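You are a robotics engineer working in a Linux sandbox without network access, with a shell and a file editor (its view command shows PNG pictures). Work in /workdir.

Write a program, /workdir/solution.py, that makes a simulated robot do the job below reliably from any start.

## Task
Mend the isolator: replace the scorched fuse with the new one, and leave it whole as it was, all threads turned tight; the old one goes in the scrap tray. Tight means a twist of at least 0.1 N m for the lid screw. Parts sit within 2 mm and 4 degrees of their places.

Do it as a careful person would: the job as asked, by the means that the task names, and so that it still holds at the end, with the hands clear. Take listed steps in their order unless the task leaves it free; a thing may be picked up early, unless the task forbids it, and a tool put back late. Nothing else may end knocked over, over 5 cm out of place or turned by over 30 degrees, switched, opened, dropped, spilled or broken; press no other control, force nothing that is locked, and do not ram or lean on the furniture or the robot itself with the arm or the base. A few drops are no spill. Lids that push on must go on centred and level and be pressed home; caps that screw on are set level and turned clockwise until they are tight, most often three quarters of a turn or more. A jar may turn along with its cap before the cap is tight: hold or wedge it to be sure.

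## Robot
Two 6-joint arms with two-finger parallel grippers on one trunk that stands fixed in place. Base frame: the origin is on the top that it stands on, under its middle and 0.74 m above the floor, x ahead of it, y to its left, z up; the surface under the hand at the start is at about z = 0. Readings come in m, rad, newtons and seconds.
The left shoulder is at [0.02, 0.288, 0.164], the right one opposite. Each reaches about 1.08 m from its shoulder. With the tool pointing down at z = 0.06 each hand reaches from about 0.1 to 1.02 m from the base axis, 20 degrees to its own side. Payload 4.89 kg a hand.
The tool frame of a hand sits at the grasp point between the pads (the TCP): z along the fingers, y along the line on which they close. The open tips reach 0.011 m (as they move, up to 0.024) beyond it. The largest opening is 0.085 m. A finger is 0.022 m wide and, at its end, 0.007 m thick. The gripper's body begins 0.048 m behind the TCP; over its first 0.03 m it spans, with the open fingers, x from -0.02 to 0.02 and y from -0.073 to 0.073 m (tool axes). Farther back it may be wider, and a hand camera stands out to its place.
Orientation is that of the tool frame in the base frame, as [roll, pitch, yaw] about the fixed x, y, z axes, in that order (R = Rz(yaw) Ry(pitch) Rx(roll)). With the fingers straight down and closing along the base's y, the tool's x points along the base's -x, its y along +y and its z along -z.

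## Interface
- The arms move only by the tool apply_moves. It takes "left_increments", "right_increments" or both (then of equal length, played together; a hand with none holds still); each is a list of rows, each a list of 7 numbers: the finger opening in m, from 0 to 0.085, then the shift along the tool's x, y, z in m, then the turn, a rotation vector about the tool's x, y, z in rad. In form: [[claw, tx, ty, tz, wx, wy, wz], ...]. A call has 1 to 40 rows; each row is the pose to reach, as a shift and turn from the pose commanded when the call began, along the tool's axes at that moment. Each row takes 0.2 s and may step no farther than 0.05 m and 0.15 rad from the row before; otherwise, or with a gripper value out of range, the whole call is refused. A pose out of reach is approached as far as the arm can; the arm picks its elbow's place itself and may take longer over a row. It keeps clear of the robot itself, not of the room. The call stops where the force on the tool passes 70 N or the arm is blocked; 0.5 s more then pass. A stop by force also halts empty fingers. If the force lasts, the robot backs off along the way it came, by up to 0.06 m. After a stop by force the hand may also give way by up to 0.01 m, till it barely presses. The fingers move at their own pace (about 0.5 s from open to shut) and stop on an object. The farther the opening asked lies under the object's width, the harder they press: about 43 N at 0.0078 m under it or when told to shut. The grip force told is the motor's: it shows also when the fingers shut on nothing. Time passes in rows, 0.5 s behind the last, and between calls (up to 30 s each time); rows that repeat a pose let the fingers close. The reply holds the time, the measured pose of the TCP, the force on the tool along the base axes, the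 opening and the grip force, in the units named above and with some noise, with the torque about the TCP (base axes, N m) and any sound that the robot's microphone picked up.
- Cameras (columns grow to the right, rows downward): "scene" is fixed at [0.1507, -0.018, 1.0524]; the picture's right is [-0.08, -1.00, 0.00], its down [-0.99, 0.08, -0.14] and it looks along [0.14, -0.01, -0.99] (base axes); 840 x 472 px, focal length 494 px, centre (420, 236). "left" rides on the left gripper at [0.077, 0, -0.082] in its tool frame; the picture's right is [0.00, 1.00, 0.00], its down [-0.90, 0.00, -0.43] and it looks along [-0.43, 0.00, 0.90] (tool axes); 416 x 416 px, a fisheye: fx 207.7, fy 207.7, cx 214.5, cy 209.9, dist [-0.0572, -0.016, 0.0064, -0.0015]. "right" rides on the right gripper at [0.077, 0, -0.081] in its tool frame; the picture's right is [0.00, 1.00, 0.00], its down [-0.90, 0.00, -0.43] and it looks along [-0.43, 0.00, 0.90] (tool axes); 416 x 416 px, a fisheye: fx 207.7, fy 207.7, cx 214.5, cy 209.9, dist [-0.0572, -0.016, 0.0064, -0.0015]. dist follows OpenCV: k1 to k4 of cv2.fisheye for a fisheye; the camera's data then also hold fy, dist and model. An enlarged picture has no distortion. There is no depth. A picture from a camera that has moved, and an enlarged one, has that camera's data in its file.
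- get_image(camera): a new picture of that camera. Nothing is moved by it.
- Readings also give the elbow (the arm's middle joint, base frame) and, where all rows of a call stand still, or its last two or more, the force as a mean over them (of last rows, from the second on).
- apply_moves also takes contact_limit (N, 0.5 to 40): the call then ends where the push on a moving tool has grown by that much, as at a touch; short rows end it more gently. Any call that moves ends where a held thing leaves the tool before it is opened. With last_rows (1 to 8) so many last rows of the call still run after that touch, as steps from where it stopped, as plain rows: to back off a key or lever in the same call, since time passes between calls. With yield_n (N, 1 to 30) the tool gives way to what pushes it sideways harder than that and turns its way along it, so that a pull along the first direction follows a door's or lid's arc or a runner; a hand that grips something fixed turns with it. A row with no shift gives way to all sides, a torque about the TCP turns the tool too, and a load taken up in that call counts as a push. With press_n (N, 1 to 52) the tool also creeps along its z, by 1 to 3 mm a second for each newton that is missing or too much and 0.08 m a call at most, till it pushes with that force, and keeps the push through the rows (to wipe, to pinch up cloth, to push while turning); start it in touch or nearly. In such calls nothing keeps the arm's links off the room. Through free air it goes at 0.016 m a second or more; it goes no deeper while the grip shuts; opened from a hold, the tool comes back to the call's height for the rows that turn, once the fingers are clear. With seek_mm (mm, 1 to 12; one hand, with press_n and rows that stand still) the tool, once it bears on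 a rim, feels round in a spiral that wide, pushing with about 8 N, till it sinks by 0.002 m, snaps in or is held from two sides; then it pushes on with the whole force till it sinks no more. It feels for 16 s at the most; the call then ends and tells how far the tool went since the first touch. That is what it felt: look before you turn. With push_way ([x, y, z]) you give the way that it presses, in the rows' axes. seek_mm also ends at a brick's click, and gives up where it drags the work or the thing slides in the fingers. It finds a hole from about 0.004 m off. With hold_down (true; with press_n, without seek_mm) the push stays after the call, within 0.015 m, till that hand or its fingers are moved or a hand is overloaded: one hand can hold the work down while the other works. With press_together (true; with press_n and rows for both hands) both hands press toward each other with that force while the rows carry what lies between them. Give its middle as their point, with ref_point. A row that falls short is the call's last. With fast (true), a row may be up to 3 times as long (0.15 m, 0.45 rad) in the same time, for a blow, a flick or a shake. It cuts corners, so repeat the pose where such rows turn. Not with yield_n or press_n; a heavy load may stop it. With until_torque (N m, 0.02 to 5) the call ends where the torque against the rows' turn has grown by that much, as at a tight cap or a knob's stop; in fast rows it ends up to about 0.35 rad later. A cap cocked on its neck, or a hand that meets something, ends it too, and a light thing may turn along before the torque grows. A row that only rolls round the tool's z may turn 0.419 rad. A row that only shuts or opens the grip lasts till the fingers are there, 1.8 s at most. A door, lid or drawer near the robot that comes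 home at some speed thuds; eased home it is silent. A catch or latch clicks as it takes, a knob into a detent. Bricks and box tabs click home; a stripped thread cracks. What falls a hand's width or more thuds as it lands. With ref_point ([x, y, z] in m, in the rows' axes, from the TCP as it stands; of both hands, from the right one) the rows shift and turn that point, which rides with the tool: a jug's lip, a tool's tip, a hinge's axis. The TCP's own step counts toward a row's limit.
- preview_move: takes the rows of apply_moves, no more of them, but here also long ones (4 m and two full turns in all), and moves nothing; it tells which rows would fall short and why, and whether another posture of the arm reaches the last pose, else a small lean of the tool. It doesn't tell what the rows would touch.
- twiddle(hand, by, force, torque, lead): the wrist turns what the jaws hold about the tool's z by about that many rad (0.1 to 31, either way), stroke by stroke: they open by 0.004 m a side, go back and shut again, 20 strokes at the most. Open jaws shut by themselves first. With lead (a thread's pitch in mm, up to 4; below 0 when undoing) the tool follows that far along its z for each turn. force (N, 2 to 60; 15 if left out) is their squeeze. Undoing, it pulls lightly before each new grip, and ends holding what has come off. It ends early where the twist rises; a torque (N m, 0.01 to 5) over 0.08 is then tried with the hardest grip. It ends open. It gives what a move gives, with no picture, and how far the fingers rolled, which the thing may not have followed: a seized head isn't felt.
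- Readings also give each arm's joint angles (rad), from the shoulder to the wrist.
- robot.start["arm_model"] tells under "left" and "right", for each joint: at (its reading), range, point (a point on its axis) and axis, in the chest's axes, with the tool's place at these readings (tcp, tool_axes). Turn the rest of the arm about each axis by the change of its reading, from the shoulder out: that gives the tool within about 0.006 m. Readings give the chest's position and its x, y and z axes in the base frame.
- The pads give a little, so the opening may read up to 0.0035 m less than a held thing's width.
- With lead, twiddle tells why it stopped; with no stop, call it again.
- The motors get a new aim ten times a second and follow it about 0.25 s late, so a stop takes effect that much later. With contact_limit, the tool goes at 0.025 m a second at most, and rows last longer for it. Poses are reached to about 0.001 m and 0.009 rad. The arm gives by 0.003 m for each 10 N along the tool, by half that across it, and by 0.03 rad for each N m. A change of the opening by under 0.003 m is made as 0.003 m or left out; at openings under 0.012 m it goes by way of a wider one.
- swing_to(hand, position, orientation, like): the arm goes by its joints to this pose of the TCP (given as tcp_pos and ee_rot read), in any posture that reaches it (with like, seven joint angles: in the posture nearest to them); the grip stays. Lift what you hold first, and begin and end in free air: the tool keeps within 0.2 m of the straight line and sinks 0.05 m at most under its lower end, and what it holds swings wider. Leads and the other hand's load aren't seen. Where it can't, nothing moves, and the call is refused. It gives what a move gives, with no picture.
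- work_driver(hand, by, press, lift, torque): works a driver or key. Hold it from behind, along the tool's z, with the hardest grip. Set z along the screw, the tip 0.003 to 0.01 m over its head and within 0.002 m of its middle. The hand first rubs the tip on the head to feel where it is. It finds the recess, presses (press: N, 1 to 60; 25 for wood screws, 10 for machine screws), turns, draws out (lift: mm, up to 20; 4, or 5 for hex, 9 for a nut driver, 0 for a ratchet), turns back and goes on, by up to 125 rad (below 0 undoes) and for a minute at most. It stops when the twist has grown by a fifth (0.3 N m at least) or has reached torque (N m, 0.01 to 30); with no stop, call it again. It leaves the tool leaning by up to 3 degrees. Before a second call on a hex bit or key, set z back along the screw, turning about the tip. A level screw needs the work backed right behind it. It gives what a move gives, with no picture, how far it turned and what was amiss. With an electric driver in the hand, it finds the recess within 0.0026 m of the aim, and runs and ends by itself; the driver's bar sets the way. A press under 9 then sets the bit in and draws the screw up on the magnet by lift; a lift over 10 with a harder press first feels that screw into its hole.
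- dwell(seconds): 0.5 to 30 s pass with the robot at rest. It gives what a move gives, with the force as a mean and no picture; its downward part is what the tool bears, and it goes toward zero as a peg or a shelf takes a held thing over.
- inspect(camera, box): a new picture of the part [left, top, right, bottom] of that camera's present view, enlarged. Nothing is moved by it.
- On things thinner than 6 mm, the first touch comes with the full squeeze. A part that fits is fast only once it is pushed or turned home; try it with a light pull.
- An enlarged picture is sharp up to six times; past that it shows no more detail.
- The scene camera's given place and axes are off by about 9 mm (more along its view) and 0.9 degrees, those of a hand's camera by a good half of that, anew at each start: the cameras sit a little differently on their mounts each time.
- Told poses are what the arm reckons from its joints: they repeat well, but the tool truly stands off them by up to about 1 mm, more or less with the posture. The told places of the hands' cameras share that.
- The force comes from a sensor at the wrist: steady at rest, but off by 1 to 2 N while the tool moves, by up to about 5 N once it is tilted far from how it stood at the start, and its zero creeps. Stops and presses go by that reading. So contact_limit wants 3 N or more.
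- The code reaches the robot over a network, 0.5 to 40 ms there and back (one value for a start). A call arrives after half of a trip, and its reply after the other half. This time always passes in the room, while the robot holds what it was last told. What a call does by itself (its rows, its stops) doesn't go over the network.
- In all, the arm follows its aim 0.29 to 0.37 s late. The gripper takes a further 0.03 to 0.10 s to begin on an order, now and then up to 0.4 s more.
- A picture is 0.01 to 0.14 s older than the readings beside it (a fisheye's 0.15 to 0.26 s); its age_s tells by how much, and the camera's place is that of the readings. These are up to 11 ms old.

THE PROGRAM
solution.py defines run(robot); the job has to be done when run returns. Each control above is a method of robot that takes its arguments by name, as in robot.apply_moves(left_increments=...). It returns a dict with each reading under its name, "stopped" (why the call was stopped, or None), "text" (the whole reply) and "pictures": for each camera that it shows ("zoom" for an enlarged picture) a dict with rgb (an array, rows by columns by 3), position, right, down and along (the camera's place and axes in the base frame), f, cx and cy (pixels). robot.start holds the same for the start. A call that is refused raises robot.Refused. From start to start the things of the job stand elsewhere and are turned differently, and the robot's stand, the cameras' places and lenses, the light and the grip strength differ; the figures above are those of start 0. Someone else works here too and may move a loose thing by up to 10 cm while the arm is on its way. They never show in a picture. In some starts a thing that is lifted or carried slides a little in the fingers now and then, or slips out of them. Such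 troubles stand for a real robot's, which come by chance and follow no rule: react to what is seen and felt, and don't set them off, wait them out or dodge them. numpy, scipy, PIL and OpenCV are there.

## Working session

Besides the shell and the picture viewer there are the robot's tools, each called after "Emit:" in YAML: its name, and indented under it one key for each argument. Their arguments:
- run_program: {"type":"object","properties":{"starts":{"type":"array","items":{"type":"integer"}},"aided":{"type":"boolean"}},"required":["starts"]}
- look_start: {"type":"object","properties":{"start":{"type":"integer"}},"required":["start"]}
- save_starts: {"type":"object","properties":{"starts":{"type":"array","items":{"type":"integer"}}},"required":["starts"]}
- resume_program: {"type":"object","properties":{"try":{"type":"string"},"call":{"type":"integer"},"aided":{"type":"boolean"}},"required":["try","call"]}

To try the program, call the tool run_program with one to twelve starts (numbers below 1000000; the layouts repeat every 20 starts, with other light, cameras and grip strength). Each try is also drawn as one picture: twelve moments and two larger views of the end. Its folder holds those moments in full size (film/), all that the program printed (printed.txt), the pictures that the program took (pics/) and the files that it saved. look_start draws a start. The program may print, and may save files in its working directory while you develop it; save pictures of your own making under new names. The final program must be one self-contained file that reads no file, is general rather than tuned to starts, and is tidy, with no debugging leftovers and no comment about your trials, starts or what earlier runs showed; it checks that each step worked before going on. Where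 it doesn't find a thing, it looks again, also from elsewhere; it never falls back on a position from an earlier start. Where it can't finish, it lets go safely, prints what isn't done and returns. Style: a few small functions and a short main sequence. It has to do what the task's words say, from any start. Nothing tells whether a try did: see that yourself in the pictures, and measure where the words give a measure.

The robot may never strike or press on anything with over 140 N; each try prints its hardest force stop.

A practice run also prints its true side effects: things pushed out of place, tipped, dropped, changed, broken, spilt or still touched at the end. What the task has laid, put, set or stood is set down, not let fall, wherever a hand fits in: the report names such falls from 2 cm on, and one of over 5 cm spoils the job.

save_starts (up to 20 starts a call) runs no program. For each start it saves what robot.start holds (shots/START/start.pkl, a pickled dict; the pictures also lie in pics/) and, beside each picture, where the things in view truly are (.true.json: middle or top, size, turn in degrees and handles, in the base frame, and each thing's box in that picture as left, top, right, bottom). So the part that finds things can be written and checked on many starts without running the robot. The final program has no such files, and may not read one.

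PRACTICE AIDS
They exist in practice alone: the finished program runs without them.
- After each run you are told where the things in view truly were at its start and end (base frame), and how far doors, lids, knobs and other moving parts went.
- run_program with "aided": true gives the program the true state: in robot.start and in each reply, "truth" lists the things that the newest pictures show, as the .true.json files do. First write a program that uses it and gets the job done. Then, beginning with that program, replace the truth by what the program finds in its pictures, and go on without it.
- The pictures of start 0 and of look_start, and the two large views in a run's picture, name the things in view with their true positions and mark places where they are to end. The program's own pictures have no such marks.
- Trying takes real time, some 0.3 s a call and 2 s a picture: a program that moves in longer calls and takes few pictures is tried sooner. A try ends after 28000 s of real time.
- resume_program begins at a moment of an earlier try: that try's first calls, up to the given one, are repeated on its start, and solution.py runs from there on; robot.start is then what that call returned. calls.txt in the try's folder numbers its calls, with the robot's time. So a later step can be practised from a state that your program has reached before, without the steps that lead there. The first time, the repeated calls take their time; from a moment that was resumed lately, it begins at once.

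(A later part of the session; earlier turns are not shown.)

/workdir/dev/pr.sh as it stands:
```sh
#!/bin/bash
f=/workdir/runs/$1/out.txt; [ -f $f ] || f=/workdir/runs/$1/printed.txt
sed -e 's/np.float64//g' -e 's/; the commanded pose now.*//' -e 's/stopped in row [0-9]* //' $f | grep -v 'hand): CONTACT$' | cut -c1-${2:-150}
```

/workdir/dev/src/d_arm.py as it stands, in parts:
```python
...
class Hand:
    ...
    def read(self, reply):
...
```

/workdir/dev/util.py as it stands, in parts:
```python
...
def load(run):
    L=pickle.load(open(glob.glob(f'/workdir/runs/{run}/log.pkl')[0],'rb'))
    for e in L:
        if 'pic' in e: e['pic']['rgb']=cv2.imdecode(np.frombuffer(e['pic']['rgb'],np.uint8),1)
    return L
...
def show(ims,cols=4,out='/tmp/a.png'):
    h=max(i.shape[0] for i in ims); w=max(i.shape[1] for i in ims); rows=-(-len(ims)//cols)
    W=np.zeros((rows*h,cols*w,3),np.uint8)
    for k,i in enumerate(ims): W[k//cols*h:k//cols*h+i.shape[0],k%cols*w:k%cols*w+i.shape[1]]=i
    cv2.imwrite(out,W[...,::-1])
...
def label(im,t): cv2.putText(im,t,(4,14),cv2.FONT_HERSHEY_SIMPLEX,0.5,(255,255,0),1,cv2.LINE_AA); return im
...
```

Emit:
run_program:
  starts: [0,1,2,3,4,5,6,7,8,9,10,11]
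  aided: true

```text
start 0: the program ran to its end; ended at 106 s after 58 calls; force stops 0; side effects: none; picture: runs/032_start0/film.png
truly, at the start (base frame, m): isolator middle [0.219, -0.066, 0.026], turned -84.0 degrees; isolator lid middle [0.225, -0.065, 0.059], turned -84.0 degrees; new fuse middle [0.46, -0.15, 0.011], turned -80.0 degrees; lid screw middle [0.216, 0.023, 0.049], turned -84.0 degrees; lid screw middle [0.235, -0.152, 0.049], turned -84.0 degrees; orange service plug middle [0.231, -0.113, 0.057], turned -84.0 degrees; scrap top [0.37, 0.185, 0.004], turned -88.0 degrees; electric cross screwdriver middle [0.434, -0.406, 0.159], turned -72.0 degrees; way bar (green end pushed in: it drives in; red: o middle [0.429, -0.407, 0.108], slid to 0.005 (shut -0.005, open 0.005); leaflet middle [0.692, -0.159, 0.133], turned -90.0 degrees; electric cross screwdriver shaft middle [0.435, -0.406, 0.055], turned to -0.0 degrees (shut 0.0, open 360.0); tool block middle [0.435, -0.405, 0.035], turned -72.0 degrees; fuse rest middle [0.4, -0.255, 0.009], turned -87.0 degrees; scrap tray middle [0.37, 0.185, 0.011], turned -88.0 degrees; screw stand middle [0.315, -0.255, 0.009], turned -92.0 degrees
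truly, at the end (base frame, m): isolator middle [0.219, -0.066, 0.026], turned -84.0 degrees; isolator lid middle [0.225, -0.065, 0.059], turned -84.0 degrees; new fuse middle [0.46, -0.15, 0.011], turned -80.0 degrees; lid screw middle [0.216, 0.023, 0.049], turned -84.0 degrees; lid screw middle [0.235, -0.152, 0.049], turned -84.0 degrees; orange service plug middle [0.23, -0.113, 0.059], turned -84.0 degrees; scrap top [0.37, 0.185, 0.004], turned -88.0 degrees; screw stand middle [0.315, -0.255, 0.009], turned -92.0 degrees; fuse rest middle [0.4, -0.255, 0.009], turned -87.0 degrees; electric cross screwdriver middle [0.434, -0.406, 0.159], turned -72.0 degrees; way bar (green end pushed in: it drives in; red: o middle [0.429, -0.407, 0.108], slid to 0.005 (shut -0.005, open 0.005); scrap tray middle [0.37, 0.185, 0.011], turned -88.0 degrees; electric cross screwdriver shaft middle [0.435, -0.406, 0.055], turned to -0.0 degrees (shut 0.0, open 360.0); tool block middle [0.435, -0.405, 0.035], turned -72.0 degrees
truly, parts that move: way bar (green end pushed in: it drives in; red: o slides from -5 (shut) to 5 (open) mm: 5 at the start, 5 to 5 on the way, 5 at the end; electric cross screwdriver shaft turns from 0 (shut) to 360 (open) degrees: -0 at the start, -0 to -0 on the way, -0 at the end
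['== pull the plug 24 46'] ['short [ 2.3 -1.7  1. ]', 'DROP plug lift 0.07 -0.0058']       T [('lid screw', [0.216, 0.023, 0.049], -84.0, 0, None), ('lid screw', [0.235, -0.152, 0.049], -84.0, 0, None), ('orange servi', [0.23, -0.113, 0.059], -84.0, 0, None)]

start 1: the program ran to its end; ended at 110 s after 61 calls; force stops 0; side effects: none; picture: runs/032_start1/film.png
truly, at the start (base frame, m): isolator middle [0.201, -0.115, 0.026], turned -149.0 degrees; isolator lid middle [0.205, -0.12, 0.059], turned -149.0 degrees; new fuse middle [0.45, -0.232, 0.011], turned 31.0 degrees; lid screw middle [0.28, -0.075, 0.049], turned -149.0 degrees; lid screw middle [0.129, -0.166, 0.049], turned -149.0 degrees; orange service plug middle [0.164, -0.145, 0.057], turned -149.0 degrees; scrap top [0.32, 0.135, 0.004], turned -88.0 degrees; leaflet middle [0.645, -0.05, 0.133], turned -90.0 degrees; electric cross screwdriver middle [0.219, -0.465, 0.159], turned -105.0 degrees; way bar (green end pushed in: it drives in; red: o middle [0.215, -0.464, 0.108], slid to 0.005 (shut -0.005, open 0.005); tool block middle [0.22, -0.465, 0.035], turned -105.0 degrees; fuse rest middle [0.35, -0.305, 0.009], turned -87.0 degrees; screw stand middle [0.265, -0.305, 0.009], turned -92.0 degrees; return tags bin middle [0.695, 0.41, 0.04], turned -88.0 degrees; scrap tray middle [0.32, 0.135, 0.011], turned -88.0 degrees
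truly, at the end (base frame, m): isolator middle [0.201, -0.115, 0.026], turned -149.0 degrees; isolator lid middle [0.205, -0.12, 0.059], turned -149.0 degrees; new fuse middle [0.45, -0.232, 0.011], turned 31.0 degrees; lid screw middle [0.28, -0.075, 0.049], turned -149.0 degrees; lid screw middle [0.129, -0.166, 0.049], turned -149.0 degrees; orange service plug middle [0.308, -0.206, 0.027], turned -111.0 degrees; scrap top [0.32, 0.135, 0.004], turned -88.0 degrees; fuse rest middle [0.35, -0.305, 0.009], turned -87.0 degrees; screw stand middle [0.265, -0.305, 0.009], turned -92.0 degrees; electric cross screwdriver middle [0.219, -0.465, 0.159], turned -105.0 degrees; way bar (green end pushed in: it drives in; red: o middle [0.215, -0.464, 0.108], slid to 0.005 (shut -0.005, open 0.005); electric cross screwdriver shaft middle [0.22, -0.465, 0.055], turned to -0.0 degrees (shut 0.0, open 360.0); tool block middle [0.22, -0.465, 0.035], turned -105.0 degrees; leaflet middle [0.645, -0.05, 0.133], turned -90.0 degrees; scrap tray middle [0.32, 0.135, 0.011], turned -88.0 degrees
truly, parts that move: way bar (green end pushed in: it drives in; red: o slides from -5 (shut) to 5 (open) mm: 5 at the start, 5 to 5 on the way, 5 at the end; electric cross screwdriver shaft turns from 0 (shut) to 360 (open) degrees: -0 at the start, -0 to -0 on the way, -0 at the end
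['== pull the plug 24 46'] ['DROP plug lower 0.045 0.0061']       T [('lid screw', [0.28, -0.075, 0.049], -149.0, 0, None), ('lid screw', [0.129, -0.166, 0.049], -149.0, 0, None), ('orange servi', [0.308, -0.206, 0.027], -111.0, 0, None)]

start 2: the program ran to its end; ended at 254 s after 167 calls; force stops 0; side effects: none; picture: runs/032_start2/film.png
truly, at the start (base frame, m): isolator middle [0.216, -0.123, 0.026], turned -88.0 degrees; isolator lid middle [0.222, -0.123, 0.059], turned -88.0 degrees; new fuse middle [0.354, -0.157, 0.011], turned 90.0 degrees; lid screw middle [0.219, -0.035, 0.049], turned -88.0 degrees; lid screw middle [0.226, -0.211, 0.049], turned -88.0 degrees; orange service plug middle [0.224, -0.171, 0.057], turned -88.0 degrees; scrap top [0.32, 0.135, 0.004], turned -88.0 degrees; electric cross screwdriver middle [0.327, -0.441, 0.159], turned -98.0 degrees; leaflet middle [0.541, -0.096, 0.133], turned -102.0 degrees; way bar (green end pushed in: it drives in; red: o middle [0.323, -0.44, 0.108], slid to 0.005 (shut -0.005, open 0.005); electric cross screwdriver shaft middle [0.328, -0.441, 0.055], turned to -0.0 degrees (shut 0.0, open 360.0); tool block middle [0.328, -0.441, 0.035], turned -98.0 degrees; fuse rest middle [0.35, -0.305, 0.009], turned -87.0 degrees; scrap tray middle [0.32, 0.135, 0.011], turned -88.0 degrees; screw stand middle [0.265, -0.305, 0.009], turned -92.0 degrees
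truly, at the end (base frame, m): isolator middle [0.216, -0.123, 0.026], turned -88.0 degrees; isolator lid middle [0.222, -0.123, 0.059], turned -88.0 degrees; new fuse middle [0.354, -0.157, 0.011], turned 90.0 degrees; lid screw middle [0.219, -0.035, 0.053], turned 177.0 degrees; lid screw middle [0.226, -0.211, 0.053], turned -146.0 degrees; orange service plug middle [0.349, -0.07, 0.027], turned -87.0 degrees; scrap top [0.32, 0.135, 0.004], turned -88.0 degrees; screw stand middle [0.265, -0.305, 0.009], turned -92.0 degrees; fuse rest middle [0.35, -0.305, 0.009], turned -87.0 degrees; electric cross screwdriver middle [0.329, -0.441, 0.159], turned -98.0 degrees; way bar (green end pushed in: it drives in; red: o middle [0.333, -0.442, 0.108], slid to -0.005 (shut -0.005, open 0.005); leaflet middle [0.541, -0.096, 0.133], turned -102.0 degrees; electric cross screwdriver shaft middle [0.328, -0.441, 0.055], turned to 4662.5 degrees (shut 0.0, open 360.0); scrap tray middle [0.32, 0.135, 0.011], turned -88.0 degrees; tool block middle [0.328, -0.441, 0.035], turned -98.0 degrees
truly, parts that move: way bar (green end pushed in: it drives in; red: o slides from -5 (shut) to 5 (open) mm: 5 at the start, -5 to 5 on the way, -5 at the end; electric cross screwdriver shaft turns from 0 (shut) to 360 (open) degrees: -0 at the start, -0 to 4662.5 on the way, 4662.5 at the end
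['== take the lid off 143 219'] ['DROP lid lift 0.09 0.0107']       T [('isolator lid', [0.222, -0.123, 0.059], -88.0, 0, None), ('lid screw', [0.219, -0.035, 0.053], 177.0, 0, None), ('lid screw', [0.226, -0.211, 0.053], -146.0, 0, None)]

start 3: the program ran to its end; ended at 252 s after 155 calls; force stops 0; side effects: none; picture: runs/032_start3/film.png
truly, at the start (base frame, m): isolator middle [0.307, -0.067, 0.026], turned -79.0 degrees; isolator lid middle [0.314, -0.066, 0.059], turned -79.0 degrees; new fuse middle [0.447, -0.357, 0.011], turned 90.0 degrees; lid screw middle [0.298, 0.021, 0.049], turned -79.0 degrees; lid screw middle [0.33, -0.152, 0.049], turned -79.0 degrees; orange service plug middle [0.323, -0.113, 0.057], turned -79.0 degrees; scrap top [0.37, 0.185, 0.004], turned -88.0 degrees; leaflet middle [0.663, 0.014, 0.133], turned -93.0 degrees; scrap tray middle [0.37, 0.185, 0.011], turned -88.0 degrees; fuse rest middle [0.4, -0.255, 0.009], turned -87.0 degrees; electric cross screwdriver middle [0.29, -0.429, 0.159], turned -119.0 degrees; return tags bin middle [0.745, 0.46, 0.04], turned -88.0 degrees; way bar (green end pushed in: it drives in; red: o middle [0.286, -0.427, 0.108], slid to 0.005 (shut -0.005, open 0.005); screw stand middle [0.315, -0.255, 0.009], turned -92.0 degrees; electric cross screwdriver shaft middle [0.291, -0.429, 0.055], turned to -0.0 degrees (shut 0.0, open 360.0); tool block middle [0.291, -0.429, 0.035], turned -119.0 degrees
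truly, at the end (base frame, m): isolator middle [0.307, -0.067, 0.026], turned -79.0 degrees; yellow fuse guard middle [0.308, -0.036, 0.037], turned -79.0 degrees; isolator lid middle [0.572, -0.35, 0.013], turned -80.0 degrees; new fuse middle [0.447, -0.357, 0.011], turned 90.0 degrees; lid screw middle [0.556, -0.264, 0.011], turned -82.0 degrees; lid screw middle [0.589, -0.437, 0.01], turned -111.0 degrees; orange service plug middle [0.19, -0.09, 0.027], turned -80.0 degrees; scrap top [0.37, 0.185, 0.004], turned -88.0 degrees; fuse rest middle [0.4, -0.255, 0.009], turned -87.0 degrees; electric cross screwdriver middle [0.292, -0.43, 0.159], turned -119.0 degrees; screw stand middle [0.315, -0.255, 0.009], turned -92.0 degrees; electric cross screwdriver shaft middle [0.291, -0.43, 0.055], turned to 5048.2 degrees (shut 0.0, open 360.0); tool block middle [0.291, -0.429, 0.035], turned -119.0 degrees; leaflet middle [0.663, 0.014, 0.133], turned -93.0 degrees
truly, parts that move: way bar (green end pushed in: it drives in; red: o slides from -5 (shut) to 5 (open) mm: 5 at the start, -5 to 5 on the way, -5 at the end; electric cross screwdriver shaft turns from 0 (shut) to 360 (open) degrees: -0 at the start, -0 to 5048.2 on the way, 5048.2 at the end
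['== take the lid off 128 212'] ['short [ 4.1 -1.8  1.5]', 'DROP lid lower 0.05 -0.0117']       T [('isolator lid', [0.572, -0.35, 0.013], -80.0, 0, None), ('lid screw', [0.556, -0.264, 0.011], -82.0, 0, None), ('lid screw', [0.589, -0.437, 0.01], -111.0, 32, None)]

start 4: the program ran to its end; ended at 169 s after 100 calls; force stops 0; side effects: none; picture: runs/032_start4/film.png
truly, at the start (base frame, m): isolator middle [0.17, -0.165, 0.026], turned -103.0 degrees; isolator lid middle [0.176, -0.167, 0.059], turned -103.0 degrees; new fuse middle [0.372, -0.278, 0.011], turned -36.0 degrees; lid screw middle [0.157, -0.253, 0.049], turned -103.0 degrees; orange service plug middle [0.165, -0.214, 0.057], turned -103.0 degrees; scrap top [0.32, 0.085, 0.004], turned -88.0 degrees; leaflet middle [0.615, -0.08, 0.133], turned -93.0 degrees; electric cross screwdriver middle [0.205, -0.509, 0.159], turned -89.0 degrees; way bar (green end pushed in: it drives in; red: o middle [0.2, -0.509, 0.108], slid to 0.005 (shut -0.005, open 0.005); fuse rest middle [0.35, -0.355, 0.009], turned -87.0 degrees; electric cross screwdriver shaft middle [0.205, -0.509, 0.055], turned to -0.0 degrees (shut 0.0, open 360.0); tool block middle [0.206, -0.509, 0.035], turned -89.0 degrees; screw stand middle [0.265, -0.355, 0.009], turned -92.0 degrees; scrap tray middle [0.32, 0.085, 0.011], turned -88.0 degrees
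truly, at the end (base frame, m): isolator middle [0.17, -0.165, 0.026], turned -103.0 degrees; isolator lid middle [0.176, -0.167, 0.059], turned -103.0 degrees; new fuse middle [0.372, -0.278, 0.011], turned -36.0 degrees; orange service plug middle [0.29, -0.23, 0.027], turned -103.0 degrees; scrap top [0.32, 0.085, 0.004], turned -88.0 degrees; electric cross screwdriver middle [0.206, -0.512, 0.159], turned -78.0 degrees; way bar (green end pushed in: it drives in; red: o middle [0.201, -0.512, 0.108], slid to 0.005 (shut -0.005, open 0.005); electric cross screwdriver shaft middle [0.206, -0.51, 0.055], turned to -92.3 degrees (shut 0.0, open 360.0); tool block middle [0.206, -0.509, 0.035], turned -90.0 degrees; screw stand middle [0.265, -0.355, 0.009], turned -92.0 degrees; fuse rest middle [0.35, -0.355, 0.009], turned -87.0 degrees
truly, parts that move: way bar (green end pushed in: it drives in; red: o slides from -5 (shut) to 5 (open) mm: 5 at the start, 5 to 5 on the way, 5 at the end; electric cross screwdriver shaft turns from 0 (shut) to 360 (open) degrees: -0 at the start, -92.3 to -0 on the way, -92.3 at the end
['== undo the lid screws 58 106'] [] <run_path>.Failed: the screwdriver could not be gripped

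start 5: the program ran to its end; ended at 309 s after 206 calls; force stops 0; side effects: none; picture: runs/032_start5/film.png
truly, at the start (base frame, m): isolator middle [0.353, -0.095, 0.026], turned -56.0 degrees; isolator lid middle [0.358, -0.092, 0.059], turned -56.0 degrees; new fuse middle [0.155, -0.167, 0.011], turned -105.0 degrees; lid screw middle [0.309, -0.019, 0.049], turned -56.0 degrees; lid screw middle [0.407, -0.165, 0.049], turned -56.0 degrees; orange service plug middle [0.385, -0.131, 0.057], turned -56.0 degrees; scrap top [0.32, 0.135, 0.004], turned -88.0 degrees; electric cross screwdriver middle [0.325, -0.479, 0.159], turned -93.0 degrees; leaflet middle [0.624, -0.009, 0.133], turned -96.0 degrees; way bar (green end pushed in: it drives in; red: o middle [0.321, -0.479, 0.108], slid to 0.005 (shut -0.005, open 0.005); electric cross screwdriver shaft middle [0.326, -0.479, 0.055], turned to -0.0 degrees (shut 0.0, open 360.0); fuse rest middle [0.35, -0.305, 0.009], turned -87.0 degrees; tool block middle [0.326, -0.479, 0.035], turned -93.0 degrees; return tags bin middle [0.695, 0.41, 0.04], turned -88.0 degrees; scrap tray middle [0.32, 0.135, 0.011], turned -88.0 degrees; screw stand middle [0.265, -0.305, 0.009], turned -92.0 degrees
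truly, at the end (base frame, m): isolator middle [0.352, -0.095, 0.026], turned -56.0 degrees; yellow fuse guard middle [0.25, -0.188, 0.007], turned -90.0 degrees; isolator lid middle [0.571, -0.35, 0.013], turned -22.0 degrees; new fuse middle [0.155, -0.167, 0.011], turned -105.0 degrees; lid screw middle [0.487, -0.317, 0.011], turned 77.0 degrees; lid screw middle [0.652, -0.381, 0.01], turned 48.0 degrees; orange service plug middle [0.45, -0.009, 0.027], turned -56.0 degrees; scorched fuse middle [0.341, -0.066, 0.027], turned -56.0 degrees; scrap top [0.32, 0.135, 0.004], turned -88.0 degrees; scrap tray middle [0.32, 0.135, 0.011], turned -88.0 degrees; leaflet middle [0.624, -0.009, 0.133], turned -96.0 degrees; fuse rest middle [0.35, -0.305, 0.009], turned -87.0 degrees; screw stand middle [0.265, -0.305, 0.009], turned -92.0 degrees; tool block middle [0.326, -0.479, 0.035], turned -93.0 degrees
truly, parts that move: way bar (green end pushed in: it drives in; red: o slides from -5 (shut) to 5 (open) mm: 5 at the start, -5 to 5 on the way, -5 at the end; electric cross screwdriver shaft turns from 0 (shut) to 360 (open) degrees: -0 at the start, -0 to 5668.6 on the way, 5668.6 at the end
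['== put the scorched fuse in the scrap tray 185 283'] ['DROP scorched fuse lift 0.065 -0.0074']       T [('yellow fuse ', [0.25, -0.188, 0.007], -90.0, 0, None), ('new fuse', [0.155, -0.167, 0.011], -105.0, 0, None), ('lid screw', [0.487, -0.317, 0.011], 77.0, 0, None), ('lid screw', [0.652, -0.

start 6: the program ran to its end; ended at 310 s after 191 calls; force stops 0; side effects: none; picture: runs/032_start6/film.png
truly, at the start (base frame, m): isolator middle [0.154, -0.144, 0.026], turned -102.0 degrees; isolator lid middle [0.16, -0.145, 0.059], turned -102.0 degrees; new fuse middle [0.385, -0.212, 0.011], turned -149.0 degrees; lid screw middle [0.179, -0.059, 0.049], turned -102.0 degrees; lid screw middle [0.141, -0.231, 0.049], turned -102.0 degrees; orange service plug middle [0.15, -0.192, 0.057], turned -102.0 degrees; scrap top [0.27, 0.085, 0.004], turned -88.0 degrees; electric cross screwdriver middle [0.31, -0.48, 0.159], turned -72.0 degrees; way bar (green end pushed in: it drives in; red: o middle [0.306, -0.481, 0.108], slid to 0.005 (shut -0.005, open 0.005); leaflet middle [0.594, -0.159, 0.133], turned -91.0 degrees; electric cross screwdriver shaft middle [0.311, -0.48, 0.055], turned to -0.0 degrees (shut 0.0, open 360.0); scrap tray middle [0.27, 0.085, 0.011], turned -88.0 degrees; tool block middle [0.311, -0.48, 0.035], turned -72.0 degrees; fuse rest middle [0.3, -0.355, 0.009], turned -87.0 degrees
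truly, at the end (base frame, m): isolator middle [0.154, -0.144, 0.026], turned -102.0 degrees; yellow fuse guard middle [0.41, 0.131, 0.007], turned -103.0 degrees; isolator lid middle [0.39, -0.05, 0.013], turned -103.0 degrees; new fuse middle [0.385, -0.212, 0.011], turned -149.0 degrees; lid screw middle [0.408, 0.035, 0.011], turned -25.0 degrees; lid screw middle [0.369, -0.136, 0.011], turned -14.0 degrees; orange service plug middle [0.27, -0.21, 0.027], turned -102.0 degrees; scorched fuse middle [0.271, 0.086, 0.015], turned -87.0 degrees; scrap top [0.27, 0.085, 0.004], turned -88.0 degrees; scrap tray middle [0.27, 0.085, 0.011], turned -88.0 degrees; leaflet middle [0.594, -0.159, 0.133], turned -91.0 degrees; return tags bin middle [0.645, 0.36, 0.04], turned -88.0 degrees
truly, parts that move: way bar (green end pushed in: it drives in; red: o slides from -5 (shut) to 5 (open) mm: 5 at the start, -5 to 5 on the way, -5 at the end; electric cross screwdriver shaft turns from 0 (shut) to 360 (open) degrees: -0 at the start, -0 to 4975.7 on the way, 4975.7 at the end
['== put the scorched fuse in the scrap tray 163 272'] ['DROP scorched fuse lower 0.055 -0.0083']       T [('yellow fuse ', [0.41, 0.131, 0.007], -103.0, 0, None), ('new fuse', [0.385, -0.212, 0.011], -149.0, 0, None), ('lid screw', [0.408, 0.035, 0.011], -25.0, 0, None), ('lid screw', [0.369, -0.

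start 7: the program ran to its end; ended at 308 s after 193 calls; force stops 0; side effects: wj dbox is still touched; picture: runs/032_start7/film.png
truly, at the start (base frame, m): isolator middle [0.308, -0.137, 0.026], turned -19.0 degrees; isolator lid middle [0.31, -0.131, 0.059], turned -19.0 degrees; new fuse middle [0.411, -0.443, 0.011], turned -136.0 degrees; lid screw middle [0.227, -0.102, 0.049], turned -19.0 degrees; lid screw middle [0.393, -0.16, 0.049], turned -19.0 degrees; orange service plug middle [0.355, -0.146, 0.057], turned -19.0 degrees; scrap top [0.37, 0.135, 0.004], turned -88.0 degrees; electric cross screwdriver middle [0.306, -0.442, 0.159], turned -73.0 degrees; leaflet middle [0.655, -0.124, 0.133], turned -91.0 degrees; scrap tray middle [0.37, 0.135, 0.011], turned -88.0 degrees; electric cross screwdriver shaft middle [0.307, -0.442, 0.055], turned to -0.0 degrees (shut 0.0, open 360.0); fuse rest middle [0.4, -0.305, 0.009], turned -87.0 degrees; tool block middle [0.307, -0.442, 0.035], turned -73.0 degrees
truly, at the end (base frame, m): isolator middle [0.308, -0.137, 0.026], turned -19.0 degrees; yellow fuse guard middle [0.471, -0.01, 0.007], turned -19.0 degrees; isolator lid middle [0.53, 0.231, 0.013], turned -54.0 degrees; new fuse middle [0.411, -0.443, 0.011], turned -136.0 degrees; lid screw middle [0.477, 0.3, 0.011], turned 24.0 degrees; lid screw middle [0.582, 0.16, 0.011], turned 170.0 degrees; orange service plug middle [0.349, -0.011, 0.027], turned -53.0 degrees; scorched fuse middle [0.282, -0.121, 0.028], turned -19.0 degrees; scrap top [0.37, 0.135, 0.004], turned -88.0 degrees; fuse rest middle [0.4, -0.305, 0.009], turned -87.0 degrees; screw stand middle [0.315, -0.305, 0.009], turned -92.0 degrees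; leaflet middle [0.655, -0.124, 0.133], turned -91.0 degrees; tool block middle [0.307, -0.442, 0.035], turned -73.0 degrees; scrap tray middle [0.37, 0.135, 0.011], turned -88.0 degrees
truly, parts that move: electric cross screwdriver shaft turns from 0 (shut) to 360 (open) degrees: -0 at the start, -0 to 6162.1 on the way, 6162.1 at the end; way bar (green end pushed in: it drives in; red: o slides from -5 (shut) to 5 (open) mm: 5 at the start, -5 to 5 on the way, -5 at the end
['== put the scorched fuse in the scrap tray 164 260'] ['short [ 2.1 -1.5  1.9]']       T [('yellow fuse ', [0.471, -0.01, 0.007], -19.0, 0, None), ('new fuse', [0.411, -0.443, 0.011], -136.0, 0, None), ('lid screw', [0.477, 0.3, 0.011], 24.0, 0, None), ('lid screw', [0.582, 0.16,

start 8: the program ran to its end; ended at 297 s after 178 calls; force stops 0; side effects: none; picture: runs/032_start8/film.png
truly, at the start (base frame, m): isolator middle [0.163, -0.173, 0.026], turned -152.0 degrees; isolator lid middle [0.166, -0.178, 0.059], turned -152.0 degrees; new fuse middle [0.347, -0.125, 0.011], turned 67.0 degrees; lid screw middle [0.243, -0.136, 0.049], turned -152.0 degrees; lid screw middle [0.088, -0.22, 0.049], turned -152.0 degrees; orange service plug middle [0.123, -0.201, 0.057], turned -152.0 degrees; scrap top [0.37, 0.085, 0.004], turned -88.0 degrees; electric cross screwdriver middle [0.364, -0.539, 0.159], turned -110.0 degrees; way bar (green end pushed in: it drives in; red: o middle [0.359, -0.537, 0.108], slid to 0.005 (shut -0.005, open 0.005); electric cross screwdriver shaft middle [0.365, -0.539, 0.055], turned to -0.0 degrees (shut 0.0, open 360.0); tool block middle [0.365, -0.539, 0.035], turned -110.0 degrees; fuse rest middle [0.4, -0.355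, 0.009], turned -87.0 degrees; scrap tray middle [0.37, 0.085, 0.011], turned -88.0 degrees; screw stand middle [0.315, -0.355, 0.009], turned -92.0 degrees; leaflet middle [0.7, -0.155, 0.133], turned -92.0 degrees
truly, at the end (base frame, m): isolator middle [0.162, -0.173, 0.026], turned -152.0 degrees; yellow fuse guard middle [0.225, 0.046, 0.007], turned -151.0 degrees; isolator lid middle [0.47, -0.17, 0.013], turned -118.0 degrees; new fuse middle [0.347, -0.125, 0.011], turned 67.0 degrees; lid screw middle [0.511, -0.093, 0.011], turned 161.0 degrees; lid screw middle [0.428, -0.248, 0.011], turned -114.0 degrees; orange service plug middle [0.25, -0.271, 0.027], turned -151.0 degrees; scorched fuse middle [0.192, -0.164, 0.028], turned -152.0 degrees; scrap top [0.37, 0.085, 0.004], turned -88.0 degrees; scrap tray middle [0.37, 0.085, 0.011], turned -88.0 degrees; screw stand middle [0.315, -0.355, 0.009], turned -92.0 degrees
truly, parts that move: way bar (green end pushed in: it drives in; red: o slides from -5 (shut) to 5 (open) mm: 5 at the start, -5 to 5 on the way, -5 at the end; electric cross screwdriver shaft turns from 0 (shut) to 360 (open) degrees: -0 at the start, -0 to 5070.6 on the way, 5070.6 at the end
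['== take the guard off 152 260'] []       T [('yellow fuse ', [0.225, 0.046, 0.007], -151.0, 0, None), ('lid screw', [0.511, -0.093, 0.011], 161.0, 0, None), ('lid screw', [0.428, -0.248, 0.011], -114.0, 0, None)]

start 9: the program ran to its end; ended at 124 s after 70 calls; force stops 0; side effects: none; picture: runs/032_start9/film.png
truly, at the start (base frame, m): isolator middle [0.311, -0.123, 0.026], turned -91.0 degrees; isolator lid middle [0.318, -0.123, 0.059], turned -91.0 degrees; new fuse middle [0.436, -0.213, 0.011], turned 161.0 degrees; lid screw middle [0.32, -0.035, 0.049], turned -91.0 degrees; lid screw middle [0.316, -0.211, 0.049], turned -91.0 degrees; orange service plug middle [0.317, -0.171, 0.057], turned -91.0 degrees; scrap top [0.32, 0.135, 0.004], turned -88.0 degrees; leaflet middle [0.646, -0.176, 0.133], turned -94.0 degrees; scrap tray middle [0.32, 0.135, 0.011], turned -88.0 degrees; fuse rest middle [0.35, -0.305, 0.009], turned -87.0 degrees; return tags bin middle [0.695, 0.41, 0.04], turned -88.0 degrees
truly, at the end (base frame, m): isolator middle [0.311, -0.123, 0.026], turned -91.0 degrees; isolator lid middle [0.318, -0.123, 0.059], turned -91.0 degrees; new fuse middle [0.436, -0.213, 0.011], turned 161.0 degrees; lid screw middle [0.32, -0.035, 0.049], turned -91.0 degrees; lid screw middle [0.316, -0.211, 0.049], turned -91.0 degrees; orange service plug middle [0.19, -0.129, 0.027], turned -92.0 degrees; scrap top [0.32, 0.135, 0.004], turned -88.0 degrees; electric cross screwdriver middle [0.211, -0.496, 0.159], turned -115.0 degrees; way bar (green end pushed in: it drives in; red: o middle [0.207, -0.492, 0.108], slid to 0.005 (shut -0.005, open 0.005); electric cross screwdriver shaft middle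 [0.212, -0.494, 0.055], turned to -0.0 degrees (shut 0.0, open 360.0); tool block middle [0.212, -0.493, 0.035], turned -115.0 degrees; screw stand middle [0.265, -0.305, 0.009], turned -92.0 degrees; fuse rest middle [0.35, -0.305, 0.009], turned -87.0 degrees
truly, parts that move: electric cross screwdriver shaft turns from 0 (shut) to 360 (open) degrees: -0 at the start, -0 to -0 on the way, -0 at the end; way bar (green end pushed in: it drives in; red: o slides from -5 (shut) to 5 (open) mm: 5 at the start, 5 to 5 on the way, 5 at the end
['== undo the lid screws 56 102'] ['DROP screwdriver lift 0.055 0.0052', 'choose -0.043 [ 0.2239 -0.4678  0.4   ]'] <run_path>.Failed: there is no room for the arm

start 10: the program ran to its end; ended at 168 s after 89 calls; force stops 0; side effects: none; picture: runs/032_start10/film.png
truly, at the start (base frame, m): isolator middle [0.231, -0.092, 0.026], turned -71.0 degrees; isolator lid middle [0.237, -0.09, 0.059], turned -71.0 degrees; new fuse middle [0.446, -0.255, 0.011], turned -97.0 degrees; lid screw middle [0.208, -0.007, 0.049], turned -71.0 degrees; lid screw middle [0.266, -0.173, 0.049], turned -71.0 degrees; orange service plug middle [0.253, -0.135, 0.057], turned -71.0 degrees; scrap top [0.32, 0.135, 0.004], turned -88.0 degrees; leaflet middle [0.652, -0.007, 0.133], turned -87.0 degrees; return tags bin middle [0.695, 0.41, 0.04], turned -88.0 degrees; scrap tray middle [0.32, 0.135, 0.011], turned -88.0 degrees; fuse rest middle [0.35, -0.305, 0.009], turned -87.0 degrees; electric cross screwdriver middle [0.238, -0.466, 0.159], turned -109.0 degrees
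truly, at the end (base frame, m): isolator middle [0.231, -0.092, 0.026], turned -71.0 degrees; isolator lid middle [0.237, -0.09, 0.059], turned -71.0 degrees; new fuse middle [0.446, -0.255, 0.011], turned -97.0 degrees; lid screw middle [0.208, -0.007, 0.049], turned -71.0 degrees; lid screw middle [0.266, -0.173, 0.049], turned -71.0 degrees; orange service plug middle [0.349, -0.03, 0.027], turned -71.0 degrees; scrap top [0.32, 0.135, 0.004], turned -88.0 degrees; electric cross screwdriver shaft middle [0.253, -0.251, 0.029], turned to -99.4 degrees (shut 0.0, open 360.0); way bar (green end pushed in: it drives in; red: o middle [0.279, -0.298, 0.026], slid to -0.005 (shut -0.005, open 0.005); screw stand middle [0.252, -0.311, 0.009], turned -91.0 degrees; electric cross screwdriver middle [0.295, -0.346, 0.025], turned -179.0 degrees; fuse rest middle [0.398, -0.309, 0.009], turned -116.0 degrees; tool block middle [0.239, -0.466, 0.035], turned -109.0 degrees; scrap tray middle [0.32, 0.135, 0.011], turned -88.0 degrees
truly, parts that move: way bar (green end pushed in: it drives in; red: o slides from -5 (shut) to 5 (open) mm: 5 at the start, -5 to 5 on the way, -5 at the end; electric cross screwdriver shaft turns from 0 (shut) to 360 (open) degrees: -0 at the start, -99.4 to -0 on the way, -99.4 at the end
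['== undo the lid screws 51 96'] ['DROP screwdriver lower 0.08 -0.0063']       T [('lid screw', [0.208, -0.007, 0.049], -71.0, 0, None), ('lid screw', [0.266, -0.173, 0.049], -71.0, 0, None), ('electric cro', [0.253, -0.251, 0.029], None, None, -99.4), ('electric cro', [0.

start 11: the program ran to its end; ended at 100 s after 58 calls; force stops 0; side effects: none; picture: runs/032_start11/film.png
truly, at the start (base frame, m): isolator middle [0.238, -0.105, 0.026], turned -59.0 degrees; isolator lid middle [0.244, -0.101, 0.059], turned -59.0 degrees; new fuse middle [0.448, -0.35, 0.011], turned 66.0 degrees; lid screw middle [0.199, -0.026, 0.049], turned -59.0 degrees; lid screw middle [0.289, -0.177, 0.049], turned -59.0 degrees; orange service plug middle [0.268, -0.143, 0.057], turned -59.0 degrees; scrap top [0.32, 0.135, 0.004], turned -88.0 degrees; electric cross screwdriver middle [0.27, -0.484, 0.159], turned -91.0 degrees; way bar (green end pushed in: it drives in; red: o middle [0.266, -0.484, 0.108], slid to 0.005 (shut -0.005, open 0.005); electric cross screwdriver shaft middle [0.271, -0.485, 0.055], turned to -0.0 degrees (shut 0.0, open 360.0); tool block middle [0.271, -0.485, 0.035], turned -91.0 degrees; fuse rest middle [0.35, -0.305, 0.009], turned -87.0 degrees; leaflet middle [0.629, -0.151, 0.133], turned -99.0 degrees; screw stand middle [0.265, -0.305, 0.009], turned -92.0 degrees; scrap tray middle [0.32, 0.135, 0.011], turned -88.0 degrees; return tags bin middle [0.695, 0.41, 0.04], turned -88.0 degrees
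truly, at the end (base frame, m): isolator middle [0.238, -0.105, 0.026], turned -59.0 degrees; isolator lid middle [0.244, -0.102, 0.059], turned -59.0 degrees; new fuse middle [0.448, -0.35, 0.011], turned 66.0 degrees; lid screw middle [0.199, -0.026, 0.049], turned -59.0 degrees; lid screw middle [0.289, -0.177, 0.049], turned -59.0 degrees; orange service plug middle [0.242, -0.144, 0.083], turned -60.0 degrees; scrap top [0.32, 0.135, 0.004], turned -88.0 degrees; screw stand middle [0.265, -0.305, 0.009], turned -92.0 degrees; fuse rest middle [0.35, -0.305, 0.009], turned -87.0 degrees; scrap tray middle [0.32, 0.135, 0.011], turned -88.0 degrees; electric cross screwdriver middle [0.27, -0.484, 0.159], turned -91.0 degrees; electric cross screwdriver shaft middle [0.271, -0.485, 0.055], turned to -0.0 degrees (shut 0.0, open 360.0); leaflet middle [0.629, -0.151, 0.133], turned -99.0 degrees; tool block middle [0.271, -0.485, 0.035], turned -91.0 degrees
truly, parts that move: way bar (green end pushed in: it drives in; red: o slides from -5 (shut) to 5 (open) mm: 5 at the start, 5 to 5 on the way, 5 at the end; electric cross screwdriver shaft turns from 0 (shut) to 360 (open) degrees: -0 at the start, -0 to -0 on the way, -0 at the end
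['== pull the plug 24 45'] ['DROP plug carry 1 -0.0105']       T [('lid screw', [0.199, -0.026, 0.049], -59.0, 0, None), ('lid screw', [0.289, -0.177, 0.049], -59.0, 0, None), ('orange servi', [0.242, -0.144, 0.083], -60.0, 0, None)]
```

```bash
cd /workdir/dev && ./pr.sh 032_start4 200 | sed -n '/== undo/,$p' | grep -v '^  File\|^    [a-z~^]'; for s in 7 8; do ./pr.sh 032_start$s 200 | tail -8; done; cat > f1.py <<'EOF'
exec(open('util.py').read())
ims=[]
for s in (0,1,2,3,5,6,7,8,10,11):
    L=load(f'032_start{s}'); E=[e for e in L if e.get('kind')=='fallen']
    ims+=[label(cv2.resize(e['pic']['rgb'],(310,310),interpolation=cv2.INTER_AREA),str(s)) for e in E[:2]]
show(ims,5)
EOF
python3 f1.py
```

```text
== undo the lid screws 58 106
   sight screwdriver [4.1182 1.4303] [-7.47  0.74  0.97]
grasp        [68 t127] r p[ 0.2057 -0.5047  0.1982] F[-0.3 -1.8  1.9] M[ 0.2  -0.26  0.04] gap 0.0508
   sight screwdriver [0.4643 1.5018] [0.1  0.76 0.94]
grasp        [78 t140] r p[ 0.2065 -0.5081  0.1997] F[-1.3 -1.2  2.3] M[ 0.3  -0.17  0.05] gap 0.0504
   sight screwdriver [-0.3476 -0.2256] [-0.66  0.75  0.97]
grasp        [88 t153] r p[ 0.207  -0.5084  0.1995] F[-1.3 -0.9  4.6] M[ 0.24 -0.22  0.09] gap 0.0504
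   sight screwdriver [ 1.0865 -0.06  ] [12.42  0.7   0.97]
grasp        [98 t167] r p[ 0.2063 -0.5072  0.1986] F[-1.6 -1.3  2.5] M[ 0.25 -0.32  0.18] gap 0.0508
Traceback (most recent call last):
<run_path>.Failed: the screwdriver could not be gripped
   sight isolator [1.0448 0.0129] [0.01 0.9  0.88]
grasp        [173 t276] r p[ 0.2823 -0.1213  0.0435] F[-1.  -1.5  0.2] M[-0.18  0.04  0.06] gap 0.0213
   bias scorched fuse [ 10.0518   0.2989 -20.1768] 0.15
hold touch   [180 t290] l p[ 0.4147 -0.1609  0.0746] F[1.7 0.2 1.3] M[ 0.   -0.08  0.04] gap 0.0
    [ 1.3885 -0.0242 -0.2081]
   [182 t295] (right hand): the held thing left the tool
   [183 t295] (right hand): the held thing left the tool
      T [('yellow fuse ', [0.471, -0.01, 0.007], -19.0, 0, None), ('new fuse', [0.411, -0.443, 0.011], -136.0, 0, None), ('lid screw', [0.477, 0.3, 0.011], 24.0, 0, None), ('lid screw', [0.582, 0.16, 
   touched [ 0.3629  1.2416 -0.151 ] [-0.3 -0.2  1.1]
== take the guard off 152 260
   sight isolator [ 0.1084 -0.5072] [0.04 0.85 0.89]
grasp        [160 t272] r p[ 0.1917 -0.1635  0.0561] F[-0.6  0.1  1.3] M[-0.04 -0.12  0.01] gap 0.0439
   bias guard [-0.1306  0.5229  0.919 ] 0.67
   gauge guard [0.61 0.85 0.84] [0.4 0.1 0. ] [0.5 0.1 0.1]
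   [166 t280] (right hand): the held thing left the tool
      T [('yellow fuse ', [0.225, 0.046, 0.007], -151.0, 0, None), ('lid screw', [0.511, -0.093, 0.011], 161.0, 0, None), ('lid screw', [0.428, -0.248, 0.011], -114.0, 0, None)]
```

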